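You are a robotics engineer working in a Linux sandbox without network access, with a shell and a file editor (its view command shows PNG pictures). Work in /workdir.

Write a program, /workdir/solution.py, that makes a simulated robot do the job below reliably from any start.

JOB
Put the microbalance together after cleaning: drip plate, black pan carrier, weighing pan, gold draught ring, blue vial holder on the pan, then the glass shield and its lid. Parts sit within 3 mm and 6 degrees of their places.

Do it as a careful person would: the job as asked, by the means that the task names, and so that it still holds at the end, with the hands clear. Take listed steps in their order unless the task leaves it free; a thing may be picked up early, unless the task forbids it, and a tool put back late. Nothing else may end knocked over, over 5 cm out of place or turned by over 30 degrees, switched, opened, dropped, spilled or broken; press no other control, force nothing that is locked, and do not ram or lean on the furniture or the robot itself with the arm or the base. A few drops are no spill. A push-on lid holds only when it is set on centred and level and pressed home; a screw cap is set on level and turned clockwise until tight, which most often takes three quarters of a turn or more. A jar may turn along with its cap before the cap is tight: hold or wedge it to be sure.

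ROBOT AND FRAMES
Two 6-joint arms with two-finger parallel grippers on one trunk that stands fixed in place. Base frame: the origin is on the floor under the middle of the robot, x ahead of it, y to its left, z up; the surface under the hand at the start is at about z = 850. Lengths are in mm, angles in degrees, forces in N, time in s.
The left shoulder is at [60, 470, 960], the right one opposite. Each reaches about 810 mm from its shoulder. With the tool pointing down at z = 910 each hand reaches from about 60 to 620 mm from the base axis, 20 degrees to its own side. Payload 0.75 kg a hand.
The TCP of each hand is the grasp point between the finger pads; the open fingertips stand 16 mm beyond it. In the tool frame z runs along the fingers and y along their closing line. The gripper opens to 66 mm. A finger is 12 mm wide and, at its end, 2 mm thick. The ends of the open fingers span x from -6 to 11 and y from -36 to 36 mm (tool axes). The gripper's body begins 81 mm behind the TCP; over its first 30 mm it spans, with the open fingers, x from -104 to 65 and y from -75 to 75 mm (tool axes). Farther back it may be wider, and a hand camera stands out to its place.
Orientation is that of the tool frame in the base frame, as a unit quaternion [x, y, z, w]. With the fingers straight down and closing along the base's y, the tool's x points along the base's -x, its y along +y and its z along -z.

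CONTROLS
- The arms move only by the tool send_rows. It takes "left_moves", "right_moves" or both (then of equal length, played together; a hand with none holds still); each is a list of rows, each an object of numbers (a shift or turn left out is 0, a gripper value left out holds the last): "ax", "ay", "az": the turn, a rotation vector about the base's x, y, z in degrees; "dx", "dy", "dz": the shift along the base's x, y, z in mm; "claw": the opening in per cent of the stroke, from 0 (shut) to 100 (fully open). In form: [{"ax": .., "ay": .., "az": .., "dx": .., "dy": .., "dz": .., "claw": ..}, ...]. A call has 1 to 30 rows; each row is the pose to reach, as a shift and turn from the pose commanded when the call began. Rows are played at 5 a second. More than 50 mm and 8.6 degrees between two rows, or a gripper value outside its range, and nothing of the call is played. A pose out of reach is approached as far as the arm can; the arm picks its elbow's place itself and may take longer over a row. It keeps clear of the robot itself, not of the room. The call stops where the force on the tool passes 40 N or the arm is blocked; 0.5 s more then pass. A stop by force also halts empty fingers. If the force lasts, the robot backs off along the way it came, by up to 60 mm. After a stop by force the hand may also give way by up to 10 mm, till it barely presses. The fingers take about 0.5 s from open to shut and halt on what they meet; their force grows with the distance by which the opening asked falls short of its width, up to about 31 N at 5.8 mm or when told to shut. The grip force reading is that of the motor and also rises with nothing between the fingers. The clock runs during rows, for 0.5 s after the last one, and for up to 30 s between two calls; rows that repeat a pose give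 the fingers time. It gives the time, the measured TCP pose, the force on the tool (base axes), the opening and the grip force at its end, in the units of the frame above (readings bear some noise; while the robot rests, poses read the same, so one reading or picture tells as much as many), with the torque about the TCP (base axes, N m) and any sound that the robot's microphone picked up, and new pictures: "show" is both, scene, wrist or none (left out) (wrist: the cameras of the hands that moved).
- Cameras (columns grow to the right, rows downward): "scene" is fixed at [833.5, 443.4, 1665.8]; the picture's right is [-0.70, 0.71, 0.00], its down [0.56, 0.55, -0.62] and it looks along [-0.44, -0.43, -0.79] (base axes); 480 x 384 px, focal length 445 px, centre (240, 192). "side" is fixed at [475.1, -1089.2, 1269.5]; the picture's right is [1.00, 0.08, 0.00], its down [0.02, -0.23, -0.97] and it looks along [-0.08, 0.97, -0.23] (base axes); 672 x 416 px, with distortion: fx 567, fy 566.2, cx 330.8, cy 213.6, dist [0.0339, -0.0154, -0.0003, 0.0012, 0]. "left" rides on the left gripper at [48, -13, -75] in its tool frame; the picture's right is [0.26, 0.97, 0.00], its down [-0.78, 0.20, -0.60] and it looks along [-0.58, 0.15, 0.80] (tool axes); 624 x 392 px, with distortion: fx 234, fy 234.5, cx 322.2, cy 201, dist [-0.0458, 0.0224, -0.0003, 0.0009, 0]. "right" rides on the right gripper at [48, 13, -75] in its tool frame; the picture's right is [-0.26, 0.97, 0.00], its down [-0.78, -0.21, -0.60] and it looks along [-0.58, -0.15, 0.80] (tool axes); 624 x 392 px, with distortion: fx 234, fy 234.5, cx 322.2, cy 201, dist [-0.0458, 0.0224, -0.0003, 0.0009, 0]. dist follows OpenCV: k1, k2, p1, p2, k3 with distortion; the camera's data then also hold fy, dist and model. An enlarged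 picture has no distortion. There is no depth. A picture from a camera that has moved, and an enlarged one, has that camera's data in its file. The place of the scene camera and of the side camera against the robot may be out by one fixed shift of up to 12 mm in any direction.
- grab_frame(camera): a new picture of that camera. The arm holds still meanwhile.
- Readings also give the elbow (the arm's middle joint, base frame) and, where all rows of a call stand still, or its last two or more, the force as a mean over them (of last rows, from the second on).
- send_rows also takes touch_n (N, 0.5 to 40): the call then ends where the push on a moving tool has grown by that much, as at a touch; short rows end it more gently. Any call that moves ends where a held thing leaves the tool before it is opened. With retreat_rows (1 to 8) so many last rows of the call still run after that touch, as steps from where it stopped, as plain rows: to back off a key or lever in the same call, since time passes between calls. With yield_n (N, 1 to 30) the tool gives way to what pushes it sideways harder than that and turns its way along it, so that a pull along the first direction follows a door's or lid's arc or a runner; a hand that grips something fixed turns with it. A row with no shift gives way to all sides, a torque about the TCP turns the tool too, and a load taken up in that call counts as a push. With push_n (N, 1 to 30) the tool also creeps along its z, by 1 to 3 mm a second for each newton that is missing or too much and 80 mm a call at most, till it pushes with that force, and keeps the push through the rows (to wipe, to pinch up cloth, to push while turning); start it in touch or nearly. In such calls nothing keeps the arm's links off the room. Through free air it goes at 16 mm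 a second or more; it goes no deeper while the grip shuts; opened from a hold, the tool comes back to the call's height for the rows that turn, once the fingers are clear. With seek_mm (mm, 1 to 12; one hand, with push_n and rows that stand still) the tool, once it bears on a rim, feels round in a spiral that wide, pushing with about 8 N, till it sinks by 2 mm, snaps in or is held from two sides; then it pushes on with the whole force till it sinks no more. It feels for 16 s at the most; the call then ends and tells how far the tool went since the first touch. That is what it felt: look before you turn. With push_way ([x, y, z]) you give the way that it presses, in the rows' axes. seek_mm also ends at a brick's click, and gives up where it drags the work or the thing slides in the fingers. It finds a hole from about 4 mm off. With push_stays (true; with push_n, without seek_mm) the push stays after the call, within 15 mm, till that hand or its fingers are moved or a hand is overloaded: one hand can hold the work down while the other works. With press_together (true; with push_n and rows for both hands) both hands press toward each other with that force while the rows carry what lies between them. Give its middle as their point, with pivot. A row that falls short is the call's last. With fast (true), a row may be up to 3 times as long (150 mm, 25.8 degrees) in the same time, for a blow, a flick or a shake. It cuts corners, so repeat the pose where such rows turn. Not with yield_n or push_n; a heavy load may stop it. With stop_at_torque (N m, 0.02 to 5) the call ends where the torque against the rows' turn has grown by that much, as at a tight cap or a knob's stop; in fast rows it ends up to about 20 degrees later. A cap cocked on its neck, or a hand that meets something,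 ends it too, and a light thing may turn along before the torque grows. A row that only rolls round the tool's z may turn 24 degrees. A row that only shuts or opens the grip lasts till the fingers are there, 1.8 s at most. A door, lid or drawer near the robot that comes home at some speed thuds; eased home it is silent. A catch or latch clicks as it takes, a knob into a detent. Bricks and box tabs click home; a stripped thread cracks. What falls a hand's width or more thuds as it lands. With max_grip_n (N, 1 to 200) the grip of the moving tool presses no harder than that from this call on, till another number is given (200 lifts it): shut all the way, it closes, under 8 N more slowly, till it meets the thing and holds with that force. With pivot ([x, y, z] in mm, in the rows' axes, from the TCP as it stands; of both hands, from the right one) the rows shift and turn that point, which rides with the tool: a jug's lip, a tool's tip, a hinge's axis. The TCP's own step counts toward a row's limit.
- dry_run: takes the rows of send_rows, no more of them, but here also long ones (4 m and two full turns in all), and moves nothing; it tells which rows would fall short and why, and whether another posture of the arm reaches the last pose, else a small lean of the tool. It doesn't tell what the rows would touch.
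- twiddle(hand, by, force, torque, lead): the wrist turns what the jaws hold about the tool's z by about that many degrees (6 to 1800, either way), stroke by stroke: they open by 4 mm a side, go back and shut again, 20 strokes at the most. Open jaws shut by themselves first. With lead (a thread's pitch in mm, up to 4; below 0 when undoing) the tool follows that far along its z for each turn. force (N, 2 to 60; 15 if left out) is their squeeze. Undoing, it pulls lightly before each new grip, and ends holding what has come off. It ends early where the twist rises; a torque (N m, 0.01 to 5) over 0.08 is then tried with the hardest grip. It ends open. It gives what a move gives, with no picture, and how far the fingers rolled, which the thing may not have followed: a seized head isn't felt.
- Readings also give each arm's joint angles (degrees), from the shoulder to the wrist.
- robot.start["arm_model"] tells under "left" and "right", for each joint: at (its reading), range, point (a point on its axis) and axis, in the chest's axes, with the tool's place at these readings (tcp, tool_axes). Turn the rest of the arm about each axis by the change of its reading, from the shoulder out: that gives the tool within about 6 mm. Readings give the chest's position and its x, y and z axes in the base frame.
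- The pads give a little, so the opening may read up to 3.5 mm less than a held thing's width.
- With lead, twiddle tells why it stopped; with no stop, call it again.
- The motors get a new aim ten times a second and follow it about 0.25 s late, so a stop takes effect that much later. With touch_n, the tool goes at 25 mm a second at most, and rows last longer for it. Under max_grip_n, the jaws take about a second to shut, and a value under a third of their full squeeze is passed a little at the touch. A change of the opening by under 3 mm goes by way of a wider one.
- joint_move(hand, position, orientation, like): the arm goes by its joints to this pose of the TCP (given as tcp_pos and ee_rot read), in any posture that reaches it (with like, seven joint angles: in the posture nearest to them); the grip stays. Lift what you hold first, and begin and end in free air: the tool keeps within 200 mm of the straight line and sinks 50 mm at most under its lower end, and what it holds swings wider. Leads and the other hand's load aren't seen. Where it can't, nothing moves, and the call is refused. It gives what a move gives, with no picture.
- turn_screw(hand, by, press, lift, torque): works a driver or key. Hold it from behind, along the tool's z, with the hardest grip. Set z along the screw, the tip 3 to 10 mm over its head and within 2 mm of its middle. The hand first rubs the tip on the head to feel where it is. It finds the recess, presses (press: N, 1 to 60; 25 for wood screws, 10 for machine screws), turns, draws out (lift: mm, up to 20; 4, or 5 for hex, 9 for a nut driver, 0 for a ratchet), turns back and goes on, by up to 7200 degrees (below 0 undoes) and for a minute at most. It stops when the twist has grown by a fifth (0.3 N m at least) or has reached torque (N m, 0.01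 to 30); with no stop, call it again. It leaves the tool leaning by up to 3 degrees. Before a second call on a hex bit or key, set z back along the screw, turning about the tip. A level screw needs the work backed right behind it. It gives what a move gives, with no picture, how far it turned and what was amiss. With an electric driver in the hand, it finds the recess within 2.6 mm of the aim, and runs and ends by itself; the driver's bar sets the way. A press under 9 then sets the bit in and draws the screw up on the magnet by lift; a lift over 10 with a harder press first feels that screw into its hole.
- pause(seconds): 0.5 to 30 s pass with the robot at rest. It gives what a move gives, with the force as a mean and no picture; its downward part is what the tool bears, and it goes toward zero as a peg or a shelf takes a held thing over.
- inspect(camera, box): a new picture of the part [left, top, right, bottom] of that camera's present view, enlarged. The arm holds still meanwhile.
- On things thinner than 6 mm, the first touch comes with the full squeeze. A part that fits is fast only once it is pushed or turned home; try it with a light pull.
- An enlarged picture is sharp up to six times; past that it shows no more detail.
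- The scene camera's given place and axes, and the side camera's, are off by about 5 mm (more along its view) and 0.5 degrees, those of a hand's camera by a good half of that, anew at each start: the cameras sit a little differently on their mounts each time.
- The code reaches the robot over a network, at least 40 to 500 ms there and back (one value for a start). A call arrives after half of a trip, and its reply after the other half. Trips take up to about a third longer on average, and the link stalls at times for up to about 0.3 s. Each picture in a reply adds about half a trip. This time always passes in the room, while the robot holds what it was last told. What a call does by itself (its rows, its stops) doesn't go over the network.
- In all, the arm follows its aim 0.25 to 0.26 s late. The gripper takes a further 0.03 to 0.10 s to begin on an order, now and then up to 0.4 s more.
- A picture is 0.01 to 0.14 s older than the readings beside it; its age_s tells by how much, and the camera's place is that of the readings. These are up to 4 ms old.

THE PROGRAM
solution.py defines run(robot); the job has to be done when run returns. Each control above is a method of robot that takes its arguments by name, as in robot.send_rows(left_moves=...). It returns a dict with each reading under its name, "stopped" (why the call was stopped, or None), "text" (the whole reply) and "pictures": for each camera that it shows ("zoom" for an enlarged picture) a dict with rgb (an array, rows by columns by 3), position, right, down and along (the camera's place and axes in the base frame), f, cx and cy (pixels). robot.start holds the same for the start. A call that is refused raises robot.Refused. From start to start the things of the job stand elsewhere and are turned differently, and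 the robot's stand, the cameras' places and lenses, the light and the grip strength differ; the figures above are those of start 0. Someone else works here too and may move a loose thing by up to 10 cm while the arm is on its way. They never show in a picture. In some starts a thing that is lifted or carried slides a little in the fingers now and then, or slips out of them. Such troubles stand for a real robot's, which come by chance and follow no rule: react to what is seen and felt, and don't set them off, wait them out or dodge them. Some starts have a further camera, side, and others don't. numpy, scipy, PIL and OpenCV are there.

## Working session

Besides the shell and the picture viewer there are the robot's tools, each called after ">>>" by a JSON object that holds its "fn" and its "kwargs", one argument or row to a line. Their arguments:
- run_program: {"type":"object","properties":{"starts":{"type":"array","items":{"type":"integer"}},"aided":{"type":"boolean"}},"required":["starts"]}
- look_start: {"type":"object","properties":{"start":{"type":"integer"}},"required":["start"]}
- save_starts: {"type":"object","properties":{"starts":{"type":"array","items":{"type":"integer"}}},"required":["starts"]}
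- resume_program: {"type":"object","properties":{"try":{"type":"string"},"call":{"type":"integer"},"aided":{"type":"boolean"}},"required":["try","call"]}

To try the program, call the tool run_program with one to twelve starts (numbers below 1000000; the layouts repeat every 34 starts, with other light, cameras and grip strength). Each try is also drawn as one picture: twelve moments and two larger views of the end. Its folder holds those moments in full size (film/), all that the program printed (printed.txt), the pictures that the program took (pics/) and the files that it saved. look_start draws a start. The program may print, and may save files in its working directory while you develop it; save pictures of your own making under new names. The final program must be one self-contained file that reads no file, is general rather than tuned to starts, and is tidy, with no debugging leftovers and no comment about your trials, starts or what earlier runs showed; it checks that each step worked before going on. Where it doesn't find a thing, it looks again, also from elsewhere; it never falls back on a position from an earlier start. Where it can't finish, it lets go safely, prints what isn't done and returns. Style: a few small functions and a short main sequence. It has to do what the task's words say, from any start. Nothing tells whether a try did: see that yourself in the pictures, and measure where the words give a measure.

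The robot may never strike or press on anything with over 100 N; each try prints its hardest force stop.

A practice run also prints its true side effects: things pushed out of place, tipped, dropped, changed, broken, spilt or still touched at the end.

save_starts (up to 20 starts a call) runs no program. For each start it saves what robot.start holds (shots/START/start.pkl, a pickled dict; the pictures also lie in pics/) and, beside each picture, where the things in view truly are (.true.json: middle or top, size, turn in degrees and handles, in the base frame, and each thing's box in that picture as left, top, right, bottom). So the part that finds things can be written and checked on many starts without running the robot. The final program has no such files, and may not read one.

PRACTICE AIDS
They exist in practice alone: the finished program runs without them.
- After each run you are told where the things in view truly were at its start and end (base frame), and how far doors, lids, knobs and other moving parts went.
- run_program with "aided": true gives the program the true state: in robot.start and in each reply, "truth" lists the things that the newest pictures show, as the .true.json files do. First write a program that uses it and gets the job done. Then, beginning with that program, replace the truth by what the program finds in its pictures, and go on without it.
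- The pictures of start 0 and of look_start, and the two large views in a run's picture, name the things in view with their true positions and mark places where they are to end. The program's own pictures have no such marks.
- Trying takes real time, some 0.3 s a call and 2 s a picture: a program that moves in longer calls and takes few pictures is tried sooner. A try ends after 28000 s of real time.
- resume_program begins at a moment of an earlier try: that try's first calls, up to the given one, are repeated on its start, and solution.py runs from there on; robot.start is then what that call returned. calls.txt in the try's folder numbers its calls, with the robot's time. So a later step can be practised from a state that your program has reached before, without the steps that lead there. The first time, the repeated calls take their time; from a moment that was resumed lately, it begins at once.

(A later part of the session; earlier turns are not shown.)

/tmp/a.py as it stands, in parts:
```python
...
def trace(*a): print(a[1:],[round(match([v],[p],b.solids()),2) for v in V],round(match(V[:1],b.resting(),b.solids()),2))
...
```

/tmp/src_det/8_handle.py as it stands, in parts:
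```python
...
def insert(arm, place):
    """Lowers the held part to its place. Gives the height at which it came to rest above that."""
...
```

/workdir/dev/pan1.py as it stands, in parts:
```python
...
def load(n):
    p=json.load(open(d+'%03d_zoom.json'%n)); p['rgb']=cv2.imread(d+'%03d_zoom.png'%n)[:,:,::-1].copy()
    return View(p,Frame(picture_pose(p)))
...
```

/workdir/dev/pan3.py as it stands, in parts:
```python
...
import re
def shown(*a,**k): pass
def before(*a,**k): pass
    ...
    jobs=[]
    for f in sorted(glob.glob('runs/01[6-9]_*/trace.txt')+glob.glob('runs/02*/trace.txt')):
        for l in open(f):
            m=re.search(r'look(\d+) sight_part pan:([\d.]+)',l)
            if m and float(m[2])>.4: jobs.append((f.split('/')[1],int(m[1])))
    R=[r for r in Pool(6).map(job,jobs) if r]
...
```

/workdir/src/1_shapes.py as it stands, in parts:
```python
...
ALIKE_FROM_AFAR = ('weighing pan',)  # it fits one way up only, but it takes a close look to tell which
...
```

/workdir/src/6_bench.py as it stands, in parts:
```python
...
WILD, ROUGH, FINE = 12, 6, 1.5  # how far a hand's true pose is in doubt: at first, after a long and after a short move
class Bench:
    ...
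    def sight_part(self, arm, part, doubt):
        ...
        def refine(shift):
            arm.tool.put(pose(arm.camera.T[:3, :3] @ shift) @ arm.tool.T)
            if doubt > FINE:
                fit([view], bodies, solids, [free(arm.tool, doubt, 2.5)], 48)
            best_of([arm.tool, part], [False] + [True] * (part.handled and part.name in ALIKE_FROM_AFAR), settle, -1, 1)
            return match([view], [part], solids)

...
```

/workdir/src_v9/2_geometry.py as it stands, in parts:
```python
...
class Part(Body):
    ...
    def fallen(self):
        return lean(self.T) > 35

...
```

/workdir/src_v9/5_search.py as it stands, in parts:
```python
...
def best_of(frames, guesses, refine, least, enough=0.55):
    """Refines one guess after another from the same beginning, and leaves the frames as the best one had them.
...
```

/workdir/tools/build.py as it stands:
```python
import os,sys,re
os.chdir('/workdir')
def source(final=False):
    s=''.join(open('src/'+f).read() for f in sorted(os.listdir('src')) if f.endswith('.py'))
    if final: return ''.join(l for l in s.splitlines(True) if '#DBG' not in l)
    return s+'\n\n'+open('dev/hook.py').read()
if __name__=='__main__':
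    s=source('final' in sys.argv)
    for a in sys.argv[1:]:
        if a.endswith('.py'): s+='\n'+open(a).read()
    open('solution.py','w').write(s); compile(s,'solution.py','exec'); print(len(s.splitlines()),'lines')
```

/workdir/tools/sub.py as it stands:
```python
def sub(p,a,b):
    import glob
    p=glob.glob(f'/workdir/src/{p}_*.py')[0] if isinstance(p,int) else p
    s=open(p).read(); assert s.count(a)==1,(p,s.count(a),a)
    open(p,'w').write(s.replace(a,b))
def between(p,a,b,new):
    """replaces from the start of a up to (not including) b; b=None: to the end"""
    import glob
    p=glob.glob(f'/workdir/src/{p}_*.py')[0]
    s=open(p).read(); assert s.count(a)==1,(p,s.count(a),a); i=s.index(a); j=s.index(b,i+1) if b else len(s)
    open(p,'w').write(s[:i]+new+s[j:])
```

>>> {"fn": "run_program", "kwargs": {
  "starts": [0,3,5,9,14,17,21,26],
  "aided": true
}}

```text
start 0: the program ran to its end; ended at 691 s after 306 calls; force stops 0; side effects: none; picture: runs/025_start0/film.png
truly, at the start (base frame, mm): drip plate middle [595.0, -114.0, 857.0], turned -144.0 degrees; pan carrier middle [322.0, 300.0, 862.0], turned 116.0 degrees; weighing pan middle [360.0, -23.0, 857.0], turned 88.0 degrees; draught ring middle [404.0, -178.0, 873.0], turned 69.0 degrees; vial holder middle [356.0, 50.0, 870.0], turned 85.0 degrees; glass shield middle [431.0, 239.0, 900.0], turned 111.0 degrees; shield lid middle [583.0, 318.0, 866.0], turned -129.0 degrees; microbalance middle [555.0, 90.0, 893.0], turned -90.0 degrees; cell light button middle [658.0, -110.0, 1140.0], slid to -0.0 (shut 0.0, open 2.0)
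truly, at the end (base frame, mm): drip plate middle [583.0, 90.0, 909.0], turned -142.0 degrees; pan carrier middle [583.0, 90.0, 930.0], turned 86.0 degrees; weighing pan middle [583.0, 89.0, 944.0], turned 109.0 degrees; draught ring middle [404.0, -178.0, 873.0], turned 69.0 degrees; vial holder middle [356.0, 50.0, 870.0], turned 85.0 degrees; glass shield middle [431.0, 239.0, 900.0], turned 111.0 degrees; shield lid middle [583.0, 318.0, 866.0], turned -129.0 degrees; top drawer middle [519.0, -375.0, 736.0], slid to 0.0 (shut 0.0, open 475.0)
truly, parts that move: cell light button slides from 0 (shut) to 2 (open) mm: -0 at the start, -0 to -0 on the way, -0 at the end; top drawer slides from 0 (shut) to 475 (open) mm: 0 at the start, 0 to 0 on the way, 0 at the end; second drawer slides from 0 (shut) to 475 (open) mm: 0 at the start, 0 to 0 on the way, 0 at the end; tare key slides from 0 (shut) to 2 (open) mm: -0 at the start, -0 to -0 on the way, -0 at the end; scale power key slides from 0 (shut) to 2 (open) mm: -0 at the start, -0 to -0 on the way, -0 at the end
the weighing pan lies the other way round
stopped before the ring
calls 306 pics 145 real 1638 cpu 188

start 3: the program ran to its end; ended at 624 s after 315 calls; force stops 0; side effects: none; picture: runs/025_start3/film.png
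truly, at the start (base frame, mm): drip plate middle [489.0, -23.0, 857.0], turned -28.0 degrees; pan carrier middle [278.0, 63.0, 862.0], turned -169.0 degrees; weighing pan middle [265.0, 176.0, 857.0], turned -81.0 degrees; draught ring middle [354.0, 5.0, 873.0], turned -178.0 degrees; vial holder middle [343.0, 81.0, 870.0], turned -152.0 degrees; glass shield middle [323.0, 385.0, 900.0], turned -112.0 degrees; shield lid middle [479.0, 421.0, 866.0], turned -5.0 degrees; microbalance middle [455.0, 190.0, 893.0], turned -90.0 degrees
truly, at the end (base frame, mm): drip plate middle [483.0, 190.0, 909.0], turned 18.0 degrees; pan carrier middle [483.0, 190.0, 930.0], turned -139.0 degrees; weighing pan middle [483.0, 190.0, 944.0], turned 55.0 degrees; draught ring middle [354.0, 5.0, 873.0], turned -178.0 degrees; vial holder middle [343.0, 81.0, 870.0], turned -152.0 degrees; glass shield middle [323.0, 385.0, 900.0], turned -112.0 degrees; shield lid middle [479.0, 421.0, 866.0], turned -5.0 degrees; microbalance middle [455.0, 190.0, 893.0], turned -90.0 degrees; top drawer middle [419.0, -275.0, 736.0], slid to 0.0 (shut 0.0, open 475.0); vortex mixer key middle [659.0, -385.0, 876.0], slid to -0.0 (shut 0.0, open 2.0)
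truly, parts that move: top drawer slides from 0 (shut) to 475 (open) mm: 0 at the start, 0 to 0 on the way, 0 at the end; vortex mixer key slides from 0 (shut) to 2 (open) mm: -0 at the start, -0 to -0 on the way, -0 at the end; cell light button slides from 0 (shut) to 2 (open) mm: -0 at the start, -0 to -0 on the way, -0 at the end; tare key slides from 0 (shut) to 2 (open) mm: -0 at the start, -0 to -0 on the way, -0 at the end; scale power key slides from 0 (shut) to 2 (open) mm: -0 at the start, -0 to -0 on the way, -0 at the end
the weighing pan lies the other way round
stopped before the ring
calls 315 pics 145 real 1508 cpu 195

start 5: the program ran to its end; ended at 274 s after 171 calls; force stops 0; side effects: none; picture: runs/025_start5/film.png
truly, at the start (base frame, mm): drip plate middle [496.0, -26.0, 857.0], turned -73.0 degrees; pan carrier middle [292.0, 163.0, 862.0], turned 46.0 degrees; weighing pan middle [266.0, 82.0, 857.0], turned 107.0 degrees; draught ring middle [375.0, 4.0, 873.0], turned 94.0 degrees; vial holder middle [300.0, -30.0, 870.0], turned 79.0 degrees; glass shield middle [280.0, 296.0, 900.0], turned -165.0 degrees; shield lid middle [484.0, 402.0, 866.0], turned -39.0 degrees; cell light button middle [558.0, -60.0, 1140.0], slid to -0.0 (shut 0.0, open 2.0); microbalance middle [455.0, 140.0, 893.0], turned -90.0 degrees
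truly, at the end (base frame, mm): drip plate middle [483.0, 139.0, 909.0], turned -43.0 degrees; pan carrier middle [483.0, 140.0, 930.0], turned 17.0 degrees; weighing pan middle [484.0, 140.0, 944.0], turned 122.0 degrees; draught ring middle [375.0, 4.0, 873.0], turned 94.0 degrees; vial holder middle [300.0, -30.0, 870.0], turned 79.0 degrees; glass shield middle [280.0, 296.0, 900.0], turned -165.0 degrees; shield lid middle [484.0, 402.0, 866.0], turned -39.0 degrees; vortex mixer key middle [659.0, -435.0, 876.0], slid to -0.0 (shut 0.0, open 2.0); microbalance middle [455.0, 140.0, 893.0], turned -90.0 degrees
truly, parts that move: cell light button slides from 0 (shut) to 2 (open) mm: -0 at the start, -0 to -0 on the way, -0 at the end; top drawer slides from 0 (shut) to 475 (open) mm: 0 at the start, 0 to 0 on the way, 0 at the end; tare key slides from 0 (shut) to 2 (open) mm: -0 at the start, -0 to -0 on the way, -0 at the end; scale power key slides from 0 (shut) to 2 (open) mm: -0 at the start, -0 to -0 on the way, -0 at the end; vortex mixer key slides from 0 (shut) to 2 (open) mm: -0 at the start, -0 to -0 on the way, -0 at the end
stopped before the ring
calls 171 pics 87 real 759 cpu 76

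start 9: the program ran to its end; ended at 662 s after 309 calls; force stops 1, the hardest at 40 N; side effects: none; picture: runs/025_start9/film.png
truly, at the start (base frame, mm): drip plate middle [501.0, -177.0, 857.0], turned -85.0 degrees; pan carrier middle [274.0, 28.0, 862.0], turned 80.0 degrees; weighing pan middle [463.0, -283.0, 857.0], turned 175.0 degrees; draught ring middle [263.0, -235.0, 873.0], turned 156.0 degrees; vial holder middle [328.0, -124.0, 870.0], turned 48.0 degrees; glass shield middle [303.0, 129.0, 900.0], turned 85.0 degrees; shield lid middle [454.0, 181.0, 866.0], turned -28.0 degrees; cell light button middle [558.0, -210.0, 1140.0], slid to -0.0 (shut 0.0, open 2.0); microbalance middle [455.0, -10.0, 893.0], turned -90.0 degrees; tube cap middle [715.0, -263.0, 967.0], turned -140.0 degrees; tube cap middle [715.0, -325.0, 967.0], turned -118.0 degrees; top drawer middle [419.0, -475.0, 736.0], slid to 0.0 (shut 0.0, open 475.0); empty tube middle [715.0, -263.0, 912.0], turned -140.0 degrees; empty tube middle [715.0, -325.0, 912.0], turned -118.0 degrees; test-tube rack middle [725.0, -315.0, 885.0], turned -90.0 degrees
truly, at the end (base frame, mm): drip plate middle [483.0, -9.0, 909.0], turned -53.0 degrees; pan carrier middle [483.0, -10.0, 930.0], turned 51.0 degrees; weighing pan middle [483.0, -10.0, 944.0], turned -54.0 degrees; draught ring middle [263.0, -235.0, 873.0], turned 156.0 degrees; vial holder middle [328.0, -124.0, 870.0], turned 48.0 degrees; glass shield middle [304.0, 152.0, 900.0], turned 88.0 degrees; shield lid middle [454.0, 181.0, 866.0], turned -28.0 degrees; top drawer middle [419.0, -475.0, 736.0], slid to 0.0 (shut 0.0, open 475.0); cell light button middle [558.0, -210.0, 1140.0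], slid to -0.0 (shut 0.0, open 2.0); vortex mixer key middle [659.0, -585.0, 876.0], slid to -0.0 (shut 0.0, open 2.0)
truly, parts that move: cell light button slides from 0 (shut) to 2 (open) mm: -0 at the start, -0 to -0 on the way, -0 at the end; top drawer slides from 0 (shut) to 475 (open) mm: 0 at the start, 0 to 0 on the way, 0 at the end; tare key slides from 0 (shut) to 2 (open) mm: -0 at the start, -0 to -0 on the way, -0 at the end; scale power key slides from 0 (shut) to 2 (open) mm: -0 at the start, -0 to -0 on the way, -0 at the end; vortex mixer key slides from 0 (shut) to 2 (open) mm: -0 at the start, -0 to -0 on the way, -0 at the end
the weighing pan lies the other way round
stopped before the ring
calls 309 pics 139 real 1593 cpu 184

start 14: the program ran to its end; ended at 467 s after 286 calls; force stops 0; side effects: none; picture: runs/025_start14/film.png
truly, at the start (base frame, mm): drip plate middle [523.0, -87.0, 857.0], turned -103.0 degrees; pan carrier middle [221.0, 199.0, 862.0], turned 49.0 degrees; weighing pan middle [304.0, 112.0, 857.0], turned -100.0 degrees; draught ring middle [444.0, 28.0, 873.0], turned -90.0 degrees; vial holder middle [281.0, -11.0, 870.0], turned -78.0 degrees; glass shield middle [313.0, 389.0, 900.0], turned 169.0 degrees; shield lid middle [488.0, 351.0, 866.0], turned -154.0 degrees; cell light button middle [558.0, -10.0, 1140.0], slid to -0.0 (shut 0.0, open 2.0); microbalance middle [455.0, 190.0, 893.0], turned -90.0 degrees; top drawer middle [419.0, -275.0, 736.0], slid to 0.0 (shut 0.0, open 475.0)
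truly, at the end (base frame, mm): drip plate middle [483.0, 189.0, 909.0], turned -79.0 degrees; pan carrier middle [483.0, 190.0, 930.0], turned 94.0 degrees; weighing pan middle [483.0, 189.0, 944.0], turned -68.0 degrees; draught ring middle [444.0, 28.0, 873.0], turned -90.0 degrees; vial holder middle [281.0, -11.0, 870.0], turned -78.0 degrees; glass shield middle [313.0, 389.0, 900.0], turned 169.0 degrees; shield lid middle [488.0, 351.0, 866.0], turned -154.0 degrees; microbalance middle [455.0, 190.0, 893.0], turned -90.0 degrees; top drawer middle [419.0, -275.0, 736.0], slid to 0.0 (shut 0.0, open 475.0); vortex mixer key middle [659.0, -385.0, 876.0], slid to -0.0 (shut 0.0, open 2.0)
truly, parts that move: cell light button slides from 0 (shut) to 2 (open) mm: -0 at the start, -0 to -0 on the way, -0 at the end; top drawer slides from 0 (shut) to 475 (open) mm: 0 at the start, 0 to 0 on the way, 0 at the end; vortex mixer key slides from 0 (shut) to 2 (open) mm: -0 at the start, -0 to -0 on the way, -0 at the end; second drawer slides from 0 (shut) to 475 (open) mm: 0 at the start, 0 to 0 on the way, 0 at the end; tare key slides from 0 (shut) to 2 (open) mm: -0 at the start, -0 to -0 on the way, -0 at the end; scale power key slides from 0 (shut) to 2 (open) mm: -0 at the start, -0 to -0 on the way, -0 at the end
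the weighing pan lies the other way round
stopped before the ring
calls 286 pics 143 real 1233 cpu 129

start 17: the program ran to its end; ended at 787 s after 348 calls; force stops 0; side effects: none; picture: runs/025_start17/film.png
truly, at the start (base frame, mm): drip plate middle [556.0, -103.0, 857.0], turned -6.0 degrees; pan carrier middle [353.0, -102.0, 862.0], turned -78.0 degrees; weighing pan middle [445.0, -128.0, 857.0], turned 109.0 degrees; draught ring middle [431.0, -36.0, 873.0], turned 14.0 degrees; vial holder middle [345.0, 62.0, 870.0], turned -37.0 degrees; glass shield middle [403.0, 306.0, 900.0], turned 169.0 degrees; shield lid middle [531.0, 282.0, 866.0], turned -97.0 degrees; microbalance middle [555.0, 90.0, 893.0], turned -90.0 degrees; cell light button middle [658.0, -110.0, 1140.0], slid to -0.0 (shut 0.0, open 2.0)
truly, at the end (base frame, mm): drip plate middle [584.0, 90.0, 909.0], turned -26.0 degrees; pan carrier middle [583.0, 90.0, 930.0], turned -43.0 degrees; weighing pan middle [584.0, 90.0, 944.0], turned -113.0 degrees; draught ring middle [431.0, -36.0, 873.0], turned 14.0 degrees; vial holder middle [345.0, 62.0, 870.0], turned -37.0 degrees; glass shield middle [403.0, 306.0, 900.0], turned 169.0 degrees; shield lid middle [531.0, 282.0, 866.0], turned -97.0 degrees; top drawer middle [519.0, -375.0, 736.0], slid to 0.0 (shut 0.0, open 475.0)
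truly, parts that move: cell light button slides from 0 (shut) to 2 (open) mm: -0 at the start, -0 to -0 on the way, -0 at the end; top drawer slides from 0 (shut) to 475 (open) mm: 0 at the start, 0 to 0 on the way, 0 at the end; second drawer slides from 0 (shut) to 475 (open) mm: 0 at the start, 0 to 0 on the way, 0 at the end; scale power key slides from 0 (shut) to 2 (open) mm: -0 at the start, -0 to -0 on the way, -0 at the end; tare key slides from 0 (shut) to 2 (open) mm: -0 at the start, -0 to -0 on the way, -0 at the end
the weighing pan lies the other way round
the weighing pan lies the other way round
the weighing pan lies the other way round
stopped before the ring
calls 348 pics 163 real 1784 cpu 217

start 21: the program ran to its end; ended at 741 s after 359 calls; force stops 0; side effects: none; picture: runs/025_start21/film.png
truly, at the start (base frame, mm): drip plate middle [475.0, -163.0, 857.0], turned 14.0 degrees; pan carrier middle [380.0, -37.0, 862.0], turned 11.0 degrees; weighing pan middle [495.0, 224.0, 857.0], turned 167.0 degrees; draught ring middle [592.0, -51.0, 873.0], turned -1.0 degrees; vial holder middle [407.0, 154.0, 870.0], turned 172.0 degrees; glass shield middle [379.0, 263.0, 900.0], turned 108.0 degrees; shield lid middle [609.0, 335.0, 866.0], turned -154.0 degrees; microbalance middle [555.0, 90.0, 893.0], turned -90.0 degrees
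truly, at the end (base frame, mm): drip plate middle [583.0, 90.0, 909.0], turned 45.0 degrees; pan carrier middle [583.0, 90.0, 930.0], turned 41.0 degrees; weighing pan middle [583.0, 90.0, 944.0], turned -44.0 degrees; draught ring middle [592.0, -51.0, 873.0], turned -1.0 degrees; vial holder middle [407.0, 154.0, 870.0], turned 172.0 degrees; glass shield middle [379.0, 263.0, 900.0], turned 108.0 degrees; shield lid middle [609.0, 335.0, 866.0], turned -154.0 degrees
truly, parts that move: cell light button slides from 0 (shut) to 2 (open) mm: -0 at the start, -0 to -0 on the way, -0 at the end; scale power key slides from 0 (shut) to 2 (open) mm: -0 at the start, -0 to -0 on the way, -0 at the end; tare key slides from 0 (shut) to 2 (open) mm: -0 at the start, -0 to -0 on the way, -0 at the end; vortex mixer key slides from 0 (shut) to 2 (open) mm: -0 at the start, -0 to -0 on the way, -0 at the end; top drawer slides from 0 (shut) to 475 (open) mm: 0 at the start, 0 to 0 on the way, 0 at the end; vortex cup slides from 0 (shut) to 3 (open) mm: -0 at the start, -0 to -0 on the way, -0 at the end
the weighing pan lies the other way round
stopped before the ring
calls 359 pics 164 real 1671 cpu 220

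start 26: the program ran to its end; ended at 394 s after 243 calls; force stops 0; side effects: none; picture: runs/025_start26/film.png
truly, at the start (base frame, mm): drip plate middle [315.0, -164.0, 857.0], turned 89.0 degrees; pan carrier middle [352.0, 115.0, 862.0], turned 87.0 degrees; weighing pan middle [313.0, 24.0, 857.0], turned 51.0 degrees; draught ring middle [421.0, -122.0, 873.0], turned 57.0 degrees; vial holder middle [526.0, -97.0, 870.0], turned 145.0 degrees; glass shield middle [346.0, 262.0, 900.0], turned -75.0 degrees; shield lid middle [513.0, 241.0, 866.0], turned -169.0 degrees; microbalance middle [505.0, 40.0, 893.0], turned -90.0 degrees; cell light button middle [608.0, -160.0, 1140.0], slid to -0.0 (shut 0.0, open 2.0)
truly, at the end (base frame, mm): drip plate middle [533.0, 40.0, 909.0], turned 122.0 degrees; pan carrier middle [533.0, 40.0, 930.0], turned 72.0 degrees; weighing pan middle [534.0, 40.0, 944.0], turned -1.0 degrees; draught ring middle [421.0, -122.0, 873.0], turned 57.0 degrees; vial holder middle [526.0, -97.0, 870.0], turned 145.0 degrees; glass shield middle [346.0, 262.0, 900.0], turned -75.0 degrees; shield lid middle [513.0, 241.0, 866.0], turned -169.0 degrees
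truly, parts that move: cell light button slides from 0 (shut) to 2 (open) mm: -0 at the start, -0 to -0 on the way, -0 at the end; top drawer slides from 0 (shut) to 475 (open) mm: 0 at the start, 0 to 0 on the way, 0 at the end; second drawer slides from 0 (shut) to 475 (open) mm: 0 at the start, 0 to 0 on the way, 0 at the end; tare key slides from 0 (shut) to 2 (open) mm: -0 at the start, -0 to -0 on the way, -0 at the end; scale power key slides from 0 (shut) to 2 (open) mm: -0 at the start, -0 to -0 on the way, -0 at the end
the weighing pan lies the other way round
stopped before the ring
calls 243 pics 123 real 1006 cpu 103
```

```bash
cd /workdir && export OMP_NUM_THREADS=1 && tail -3 /tmp/t_search.txt | cut -c1-200; for s in 9 17 5; do echo == $s; grep -v "guess\|search" runs/025_start$s/trace.txt | grep "setup\|SETUP\|TROUBLE\|STOPPED\|MOVED\|found\|plan\|SOUND\|sight_part pan" | cut -c1-170; done
```

```text
    k,of=map(int,sys.argv[1].split('/')); cams=int(sys.argv[2]); jobs=[]
                 ~~~~~~~~^^^
IndexError: list index out of range
== 9
[14] setup 2 cost 10
[19] look3 sight_part pan:0.57 bias [ 4.9 -1.8 -8. ] [ 0.4 -0.4  1.8]
[21] look4 sight_part pan:0.57 bias [ 5.7 -2.  -7.9] [ 0.2 -0.4  1.7]
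[32] MOVED weighing pan [244.0, -112.0, 880.0] [243.0, -114.0, 875.0] 90
[35] MOVED weighing pan [244.0, -114.0, 875.0] [248.0, -113.0, 875.0] 90
[46] found weighing pan True [ 243.8 -126.4  874.6] 90 106 TRUE [[247.0, -113.0, 875.0], 90]
[46] plan weighing pan right cost 109.0 to [241.8 -64.5 875. ] 90 -120 tilt 70 from [ 239.8 -112.   874.6] 90 -74 [ 55.4  21.3 103.3  20.6  44.9 -64.9] [67.3 24.5 98.6 -5
[49] look6 sight_part pan:0.56 bias [ 5.2  7.4 -3.4] [-0.3 -0.3  1.7]
[51] look7 sight_part pan:0.48 bias [ 5.   6.3 -3. ] [-0.8 -0.1  1.6]
[64] MOVED glass shield [303.0, 129.0, 900.0] [304.0, 152.0, 900.0] 0
[64] STOPPED stopped in row 19 (right hand): the force on the tool passed its limit at 40 N (the readings are from after the stop); the commanded pose is now the measured
[64] TROUBLE setup stopped in row 19 (right hand): the force on the tool passed its limit at 40 N (the readings are from after the stop); the commanded pose is now the me
[71] MOVED weighing pan [246.0, -108.0, 880.0] [246.0, -107.0, 875.0] 123
[72] MOVED weighing pan [246.0, -107.0, 875.0] [246.0, -104.0, 874.0] 129
[74] MOVED weighing pan [246.0, -103.0, 873.0] [240.0, -98.0, 857.0] 180
[76] SETUP DONE [ 240.4 -107.5  876.1] 91 -74 180
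[84] plan drip plate right cost 0.5 to [478. -16. 902.] 0 80 tilt 20 from [ 496.8 -182.9  850. ] 0 43 [ 37.2  38.1  80.2   3.9  40.9 -11.7] [ 48.2  53.2  43.    9.4  65.3
[128] plan pan carrier right cost 1.3 to [478. -16. 918.] 0 -127 tilt 30 from [268.5  21.7 850. ] 0 -61 [ 65.3  36.6  83.6   8.3  30.5 -17.1] [48.2 47.6 50.9 -2.8 51.1  3
[172] plan weighing pan left cost 1.0 to [478.  -16.  936.5] 0 36 tilt 30 from [ 234.6 -103.8  850. ] 0 57 [-72.7  47.1  67.2  -2.   35.7   3.6] [-50.1  51.6  42.1   3.1 
[177] look25 sight_part pan:0.71 bias [ -5.4 -10.    3.7] [-0.4 -1.2 -1.1]
[177] TROUBLE the weighing pan lies the other way round
[187] plan weighing pan right cost 88.8 to [282.7 -45.7 875. ] 90 -45 tilt 135 from [ 234.5 -103.7  865. ] 180 -112 [ 82.7  24.5 115.  -73.4  40.7 118.3] [ 77.3  59.9  48
[190] look27 sight_part pan:0.63 bias [ 6.4 -7.6 -4.7] [0.5 0.9 1.6]
[192] look28 sight_part pan:0.64 bias [ 6.4 -7.8 -4.6] [0.7 0.6 1.6]
[205] MOVED weighing pan [294.0, -44.0, 883.0] [294.0, -43.0, 877.0] 89
[209] MOVED weighing pan [296.0, -43.0, 875.0] [299.0, -40.0, 875.0] 90
[220] found weighing pan True [287.  -43.1 875.3] 91 -41 TRUE [[298.0, -41.0, 875.0], 90]
[220] plan weighing pan right cost 34.1 to [238.  49. 850.] 0 96 tilt 50 from [287.  -43.1 875.3] 91 -41 [44.4 45.3 72.8 42.5 72.2 66.8] [  59.1   41.7   87.3   72.1   35
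[223] look30 sight_part pan:0.52 bias [-0.5 -8.4 -3.6] [-0.9  1.9  0.9]
[225] look31 sight_part pan:0.66 bias [-0.4 -8.3 -3.3] [-1.2  2.1  1.3]
[260] plan weighing pan right cost 1.3 to [478.  -16.  936.5] 0 -127 tilt 30 from [238.6  49.  850. ] 0 -23 [ 73.7  40.2  79.8 -14.4  31.   22.6] [48.4 47.1 50.3 -2.6 51.
[264] look36 sight_part pan:0.59 bias [ 8.9 -0.2 -4.7] [-0.2  0.6  1.8]
[266] look37 sight_part pan:0.66 bias [ 8.9 -0.2 -4.9] [-0.3  0.5  1.7]
== 17
[14] setup 2 cost 16
[19] look3 sight_part pan:0.59 bias [ 4.5  2.8 -6.5] [-1.5 -0.4 -4.9]
[21] look4 sight_part pan:0.61 bias [ 4.8  3.2 -6.6] [-1.4 -0.6 -4.8]
[31] MOVED weighing pan [336.0, -25.0, 886.0] [337.0, -25.0, 878.0] 88
[32] MOVED weighing pan [337.0, -25.0, 878.0] [338.0, -24.0, 875.0] 88
[46] found weighing pan True [337.1 -36.6 875. ] 90 162 TRUE [[337.0, -25.0, 875.0], 90]
[46] plan weighing pan right cost 68.3 to [336. 147. 850.] 0 14 tilt 50 from [322.8 -32.1 875. ] 90 -18 [42.2 55.6 55.1 43.8 82.1 47.7] [ 75.6  66.2  39.8 -47.6  49.2  74
[49] look6 sight_part pan:0.48 bias [  4.6 -11.3  -3.3] [ 1.1  1.1 -5. ]
[51] look7 sight_part pan:0.43 bias [  5.  -11.4  -3.2] [ 1.3  0.2 -5.3]
[58] MOVED pan carrier [351.0, -104.0, 864.0] [350.0, -109.0, 862.0] 0
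[83] SETUP DONE [336.4 146.9 850. ] 0 0 180
[91] plan drip plate right cost 181.2 to [576.  82. 902.] 0 -116 tilt 55 from [ 549.8 -111.7  850. ] 0 75 [  27.3   47.4   81.5   86.6   39.4 -111.4] [ 47.4  70.3  25.6  
[102] MOVED drip plate [556.0, -103.0, 857.0] [555.0, -106.0, 860.0] 4
[145] plan pan carrier left cost 1.1 to [576.  82. 918.] 0 -140 tilt 30 from [ 343.8 -118.   850. ] 0 23 [-65.   57.8  45.4   3.4  47.   -6.7] [-38.2  53.1  40.7   4.9  5
[192] plan weighing pan left cost 2.5 to [576.   82.  936.5] 0 -140 tilt 30 from [336.3 147.8 850. ] 0 -157 [-55.1  22.  109.6  34.5  29.6 -65.9] [-35.7  53.9  37.9   0.6
[195] look27 sight_part pan:0.63 bias [  4.2 -19.3  -4.8] [ 0.8 -1.7  0.8]
[195] TROUBLE the weighing pan lies the other way round
[204] plan weighing pan right cost 91.5 to [ 343.5 -153.   875. ] 90 180 tilt 130 from [336.3 147.7 865. ] 180 -25 [ 76.7  70.5  31.  -47.3  55.8  78.5] [ 37.   54.6  55.
[208] look29 sight_part pan:0.66 bias [  4.2 -12.   -4.6] [ 1.3  0.6 -4.6]
[210] look30 sight_part pan:0.70 bias [  3.3 -11.7  -4.6] [ 1.4  0.4 -4.5]
[223] MOVED weighing pan [338.0, -136.0, 886.0] [338.0, -136.0, 877.0] 88
[237] found weighing pan True [ 337.2 -145.8  874.7] 90 -177 TRUE [[337.0, -137.0, 875.0], 90]
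[237] plan weighing pan right cost 30.8 to [ 336. -153.  850.] 0 1 tilt 35 from [ 337.2 -145.8  874.7] 90 -177 [ 72.7  28.2 111.6 -78.6  50.  133.7] [41.3 55.4 55.  19.4 
[240] look32 sight_part pan:0.54 bias [ -1.3 -11.5  -6.4] [ 2.2 -0.3 -4.4]
[240] TROUBLE the weighing pan lies the other way round
[249] plan weighing pan right cost 28.0 to [ 336. -153.  850.] 0 5 tilt 50 from [ 322.8 -146.7  874.7] 90 3 [ 38.6  55.3  55.1  26.3 100.9  32.1] [ 65.6  25.4 118.8 -95.7
[252] look34 sight_part pan:0.60 bias [ 6.8 -4.9  1.6] [ 5.3  0.7 -1.2]
[252] TROUBLE the weighing pan lies the other way round
[261] plan weighing pan right cost 31.5 to [ 336. -153.  850.] 0 180 tilt 40 from [ 337.4 -145.7  874.7] 90 -177 [ 69.9  26.  112.3 -73.4  48.2 128.3] [35.9 53.6 61.1 26.
[264] look36 sight_part pan:0.51 bias [ -1.  -13.3  -2.2] [ 1.4 -0.4 -4.7]
[266] look37 sight_part pan:0.58 bias [ -1.3 -12.7  -2.7] [ 1.2 -0.6 -4.3]
[303] found weighing pan True [ 330.  -143.7  850. ] 0 0 TRUE [[337.0, -134.0, 857.0], 0]
[303] plan weighing pan left cost 2.4 to [576.   82.  936.5] 0 -18 tilt 35 from [ 330.  -143.7  850. ] 0 66 [-65.6  58.1  48.6   4.6  39.9  -9.7] [-36.4  50.1  46.5   5.2
[307] look42 sight_part pan:0.53 bias [ -7.4 -18.9   1.6] [-1.2 -1.4  0.4]
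[309] look43 sight_part pan:0.54 bias [ -7.8 -18.7   2. ] [-1.2 -1.5  0.4]
== 5
[14] setup 2 cost 10
[18] MOVED weighing pan [266.0, 82.0, 857.0] [278.0, 26.0, 857.0] 0
[19] look3 sight_part pan:0.01 bias [-2.5  0.4 -1.1] [-3.   1.4  1.7]
[19] TROUBLE setup the weighing pan is not where it was
[21] SETUP DONE [266.5  85.8 850. ] 0 -157 0
[29] plan drip plate left cost 10.3 to [484. 144. 902.] 0 36 tilt 30 from [497.4 -22.7 850. ] 0 57 [-47.4  57.9  47.  -17.7  49.4  36.1] [-41.2  30.8  84.   -3.3  35.4   
[81] plan pan carrier left cost 1.2 to [484. 144. 918.] 0 -54 tilt 20 from [292.9 167.3 850. ] 0 -9 [-58.1  18.1 108.8  17.2  41.4 -57.4] [-35.7  36.5  66.6  -5.2  59.4  
[126] plan weighing pan left cost 0.1 to [484.  144.  936.5] 0 -54 tilt 20 from [279.   29.5 850. ] 0 -22 [-62.9  33.7  87.5  -1.6  39.9  -4.6] [-35.7  36.1  65.6  -5.2  
[129] look20 sight_part pan:0.54 bias [-1.9 -6.8 -2.5] [-0.4 -2.1  3.6]
[131] look21 sight_part pan:0.55 bias [-2.3 -7.2 -2.3] [-0.5 -2.3  3.3]
```

```bash
cd /workdir && export OMP_NUM_THREADS=1 && grep "^\[\(5[2-9]\|6[0-4]\)\]" runs/025_start9/trace.txt | grep -v guess | cut -c1-230; python - <<'E'
import sys; sys.path.insert(0,'/workdir/tools')
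from sub import *
sub(6,"""            best_of([arm.tool, part], [False] + [True] * (part.handled and part.name in ALIKE_FROM_AFAR), settle, -1, 1)
""","""            unsure = part.name in ALIKE_FROM_AFAR and part.handled and doubt == FINE
            best_of([arm.tool, part], (False, True) if unsure else (False,), settle, -1, 1)
""")
sub('/workdir/dev/pan3.py',"def shown(*a,**k): pass","def trace(*a,**k): pass\ndef shown(*a,**k): pass")
sub('/workdir/dev/pan3.py',"sorted(glob.glob('runs/01[6-9]_*/trace.txt')+glob.glob('runs/02*/trace.txt'))","sorted(glob.glob('runs/025*/trace.txt'))")
E
python dev/pan3.py | tail -50 | awk '{printf "%s | ", $0} END {print ""}' | sed 's/025_start//g'; sed -n 1,40p dev/t_search.py | cut -c1-220
```

```text
[52]       joints [ 1  0  1  1 -1  0] [-0.02, -0.07, -0.11, -0.02, 0.27, -0.06]
[52]     left [-0.2 -0.2  0.9]
[52]   shift [-1.1  3.1 -8.4] 0.7
[53]       joints [ 1  1 -1  1 -1  0] [-0.09, 0.19, -0.23, -0.05, 0.3, -0.04]
[53]     left [ 0.5 -0.1 -0.3]
[53]   shift [-0.3  2.8 -8.6] 0.2
[54]       joints [ 1  1  0  1 -1 -1] [-0.09, 0.03, 0.05, 0.05, -0.02, -0.16]
[54]     left [ 0.3 -0.4 -0.4]
[54]   shift [-0.5  2.5 -8.7] 0.0
[55]       joints [ 1  1  1  1 -1 -1] [-0.01, -0.11, 0.01, 0.14, -0.02, 0.21]
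[55]     left [-0.1  0.3  0.8]
[55]   shift [-0.8  2.8 -6.3] 0.3
[56]       joints [ 1  0  1  1 -1 -1] [-0.02, -0.05, 0.03, 0.21, -0.06, -0.31]
[56]     left [-0.1  0.3  0.4]
[56]   shift [-0.4  1.3 -2.4] 1.9
[57]       joints [ 1  1 -1 -1  1  1] [-0.03, 0.01, 0.01, 0.02, 0.01, -0.07]
[57]     left [ 0.1 -0.1 -0.1]
[58] grip weighing pan 48.7 [-0.   0.1  8.5]
[59]       joints [ 0 -1 -1 -1  1  1] [0.03, 0.1, 0.1, 0.03, -0.21, 0.05]
[59] travel right 0 0 26
[60]       joints [0 0 0 0 0 0] [0.22, 0.2, -0.29, -0.66, -0.18, 0.62]
[60]     left [0.7 2.1 0.4]
[63] look8 sight_load pan:0.48,0.50,0.51 balance:0.00,0.00,0.00 bias [ 8.9  0.2 -3.4] [-0.5  0.4  1.7] part [-237.3  -51.3   54. ] lean 90.4 pad [-0.2  0.1  8.7] tilt 70.2 roll 0.1 TRUE [-236.2  -49.5   54. ] 90
[63]   shift [ 1.   2.8 -9.5] 90.4
[64] MOVED glass shield [303.0, 129.0, 900.0] [304.0, 152.0, 900.0] 0
[64] STOPPED stopped in row 19 (right hand): the force on the tool passed its limit at 40 N (the readings are from after the stop); the commanded pose is now the measured one
[64] TROUBLE setup stopped in row 19 (right hand): the force on the tool passed its limit at 40 N (the readings are from after the stop); the commanded pose is now the measured one
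[64] travel right 100 0 26
Counter({(6, ('ok', 'ok')): 19, (1.5, ('ok', 'turn')): 15}) | ('0', 6, 6, 90, ('ok', 'ok')) | ('0', 7, 1.5, 90, ('turn', 'ok')) | ('0', 30, 6, 90, ('ok', 'ok')) | ('0', 32, 6, 90, ('ok', 'ok')) | ('0', 33, 1.5, 90, ('ok', 'turn')) | ('14', 28, 6, 90, ('ok', 'ok')) | ('14', 30, 6, 90, ('ok', 'ok')) | ('14', 31, 1.5, 90, ('ok', 'turn')) | ('17', 6, 6, 90, ('ok', 'ok')) | ('17', 7, 1.5, 90, ('turn', 'ok')) | ('17', 29, 6, 180, ('ok', 'ok')) | ('17', 30, 1.5, 180, ('ok', 'turn')) | ('17', 32, 6, 90, ('ok', 'ok')) | ('17', 34, 6, 90, ('ok', 'ok')) | ('17', 36, 6, 90, ('ok', 'ok')) | ('17', 37, 1.5, 90, ('ok', 'turn')) | ('21', 6, 6, 90, ('ok', 'ok')) | ('21', 35, 6, 180, ('ok', 'ok')) | ('21', 36, 1.5, 180, ('ok', 'turn')) | ('21', 38, 6, 90, ('ok', 'ok')) | ('21', 39, 1.5, 90, ('ok', 'turn')) | ('26', 21, 6, 90, ('ok', 'ok')) | ('26', 23, 6, 90, ('ok', 'ok')) | ('26', 24, 1.5, 90, ('ok', 'turn')) | ('3', 6, 6, 83, ('ok', 'ok')) | ('3', 29, 6, 180, ('ok', 'ok')) | ('3', 30, 1.5, 180, ('ok', 'turn')) | ('3', 32, 6, 90, ('ok', 'ok')) | ('3', 33, 1.5, 90, ('ok', 'turn')) | ('9', 6, 6, 90, ('ok', 'ok')) | ('9', 7, 1.5, 90, ('turn', 'ok')) | ('9', 27, 6, 180, ('ok', 'ok')) | ('9', 28, 1.5, 180, ('ok', 'turn')) | ('9', 30, 6, 91, ('ok', 'ok')) | ('9', 31, 1.5, 91, ('ok', 'turn')) | 
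exec(open('/workdir/dev/lib.py').read())
cv2.setNumThreads(1)
# searches anew for every fallen part in logged surveys: t_search.py part/of cams(1|2) [patch.py]
import io,re
k,of=map(int,sys.argv[1].split('/')); cams=int(sys.argv[2]); jobs=[]
for a in sys.argv[3:]:
    if a.endswith('.py'): exec(open(a).read())
if not os.path.exists('/tmp/fallen.pkl'):
    seen=set()
    for d in sorted(glob.glob('runs/01[2-7]_start*')):
        for m in re.finditer(r'look(\d+) update',open(d+'/trace.txt').read()):
            st=pickle.load(open(f'{d}/look{int(m.group(1)):03d}.pkl','rb'))
            for nm,t in st['truth'].items():
                key=(d,nm,tuple(np.round(np.array(t['centre'])/15)))
                if nm in SHAPES and t.get('tilt',0)>35 and key not in seen: seen.add(key); jobs.append((os.path.basename(d),int(m.group(1)),nm))
    pickle.dump(jobs,open('/tmp/fallen.pkl','wb'))
jobs=pickle.load(open('/tmp/fallen.pkl','rb')); ok=0
for run,n,nm in jobs[k::of]:
    b,V,st=restore(run,n); _S['log']=io.StringIO()
    if cams==1: V=[v for v in V if v.camera.name=='scene']; b.cameras=b.cameras[:1]
    p=[p for p in b.parts if p.name==nm][0]; p.failed=[]; p.handled=True
    tb=st['truth']['microbalance']['centre']; true=st['truth'][nm]['centre']-np.array([tb[0]+28,tb[1],850])+b.balance.place
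    if p in b.found: b.found.remove(p)
    t=time.process_time(); b.find_part(V,p); sc=[float(l.split()[-1]) for l in _S['log'].getvalue().splitlines()]
    good=p in b.found and norm(p.middle-true)<10; ok+=good
    print(run,n,nm,'OK' if good else 'WRONG' if p in b.found else 'NONE','%.1f'%norm(p.middle-true),'lean',round(lean(p.T)),st['truth'][nm]['tilt'],'best',max(sc),'at',int(np.argmax(sc)),'of',len(sc),'%.0fs'%(time.proces
print(ok,'of',len(jobs[k::of]))
```

```bash
cd /workdir && export OMP_NUM_THREADS=1 && sed -i 's/float(m\[2\])>.4/.2<float(m[2])<=.4/' dev/pan3.py && python dev/pan3.py | tail; for k in 0 1 2 3; do (timeout 400 python dev/t_search.py $k/4 2 > /tmp/ts$k.txt 2>&1 &) ; done; sleep 200; cat /tmp/ts?.txt | grep -v " OK " | cut -c1-150; cat /tmp/ts?.txt | grep "weighing pan" | cut -c1-150
```

```text
Counter()
('025_start21', 7, 1.5, 90, ('turn', 'ok'))
('025_start3', 7, 1.5, 83, ('turn', 'ok'))
014_start21 5 pan carrier WRONG 130.0 lean 0 58 best 0.35 at 1 of 26 39s
```

```bash
cd /workdir && sleep 45; wc -l /tmp/ts?.txt; cat /tmp/ts?.txt | cut -c1-120 | awk '{print $3,$4,$5}' | sort | uniq -c; python -c "
import pickle,collections;print(collections.Counter(j[2] for j in pickle.load(open('/tmp/fallen.pkl','rb'))))"; pgrep -f t_search | wc -l; uptime
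```

```text
   5 /tmp/ts0.txt
   5 /tmp/ts1.txt
   7 /tmp/ts2.txt
   6 /tmp/ts3.txt
  23 total
      6 draught ring OK
      1 glass shield OK
      3 pan carrier OK
      1 pan carrier WRONG
     12 vial holder OK
Counter({'vial holder': 15, 'glass shield': 10, 'draught ring': 7, 'pan carrier': 4, 'weighing pan': 1})
8
 04:12:28 up 20:47,  0 users,  load average: 4.01, 3.15, 1.94
```

```bash
cd /workdir && python -c "
import pickle;print([j[:2] for j in pickle.load(open('/tmp/fallen.pkl','rb')) if j[2] in ('draught ring','weighing pan')])"; sleep 120; cat /tmp/ts?.txt | awk '{print $3,$4,$5}' | sort | uniq -c; python tools/build.py final && awk 'length>120' solution.py | wc -l && grep -c -i "DBG\|trace\|truth\|open(\|pickle" solution.py; diff final_v9.py solution.py; cp -r src src_v10; cp solution.py final_v10.py
```

```text
[('014_start17', 12), ('014_start17', 52), ('014_start17', 59), ('014_start26', 12), ('014_start3', 11), ('014_start3', 41), ('014_start3', 48), ('017_start46', 22)]
      1 9  
      7 draught ring OK
      5 glass shield OK
      3 pan carrier OK
      1 pan carrier WRONG
     15 vial holder OK
1238 lines
0
0
34,35c34,35
<     'weighing pan': Shape([[(0, 0), (25, 0), (25, 14), (24, 15), (20, 15), (19, 13.5), (19, 8), (0, 8)]],
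<                           106, 92, 86.5, 0, 9, 50, 62, (90, 180)),
---
>     'weighing pan': Shape([[(0, 5.3), (19.6, 5.3), (19.6, 1), (20.6, 0), (25, 0), (25, 14), (24, 15), (20, 15),
>                             (19, 13.5), (19, 8), (0, 8)]], 106, 92, 86.5, 0, 9, 50, 62, (90,)),
46a47
> ALIKE_FROM_AFAR = ('weighing pan',)  # it fits one way up only, but it takes a close look to tell which
761c762
<         was = part.place
---
>         was, axis = part.place, part.T[:3, 2]
764,765d764
<             self.found.append(part)
<             part.home = self.seated(part)
767a767,770
>             if part.name in ALIKE_FROM_AFAR and part.T[:3, 2] @ axis < -0.7:
>                 part.put(part.reversed())
>             self.found.append(part)
>             part.home = self.seated(part)
802a806,810
>         def settle(turned):
>             part.put(part.reversed() if turned else part.T)
>             fit([view], bodies, solids, [free(arm.tool, FINE, 0.7), free(part, (1, 1, 0))], 12)
>             return match([view], [part], solids) - 0.05 * turned
> 
807c815,816
<             fit([view], bodies, solids, [free(arm.tool, FINE, 0.7), free(part, (1, 1, 0))], 12)
---
>             unsure = part.name in ALIKE_FROM_AFAR and part.handled and doubt == FINE
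>             best_of([arm.tool, part], (False, True) if unsure else (False,), settle, -1, 1)
810c819
<         shifts = sorted(2 * doubt * box(range(-2, 3), range(-2, 3), [0]), key=norm)[:21]
---
>         shifts, axis = sorted(2 * doubt * box(range(-2, 3), range(-2, 3), [0]), key=norm)[:21], part.T[:3, 2]
814a824,825
>         if part.T[:3, 2] @ axis < 0:
>             raise Trouble('the %s lies the other way round' % part.name)
```

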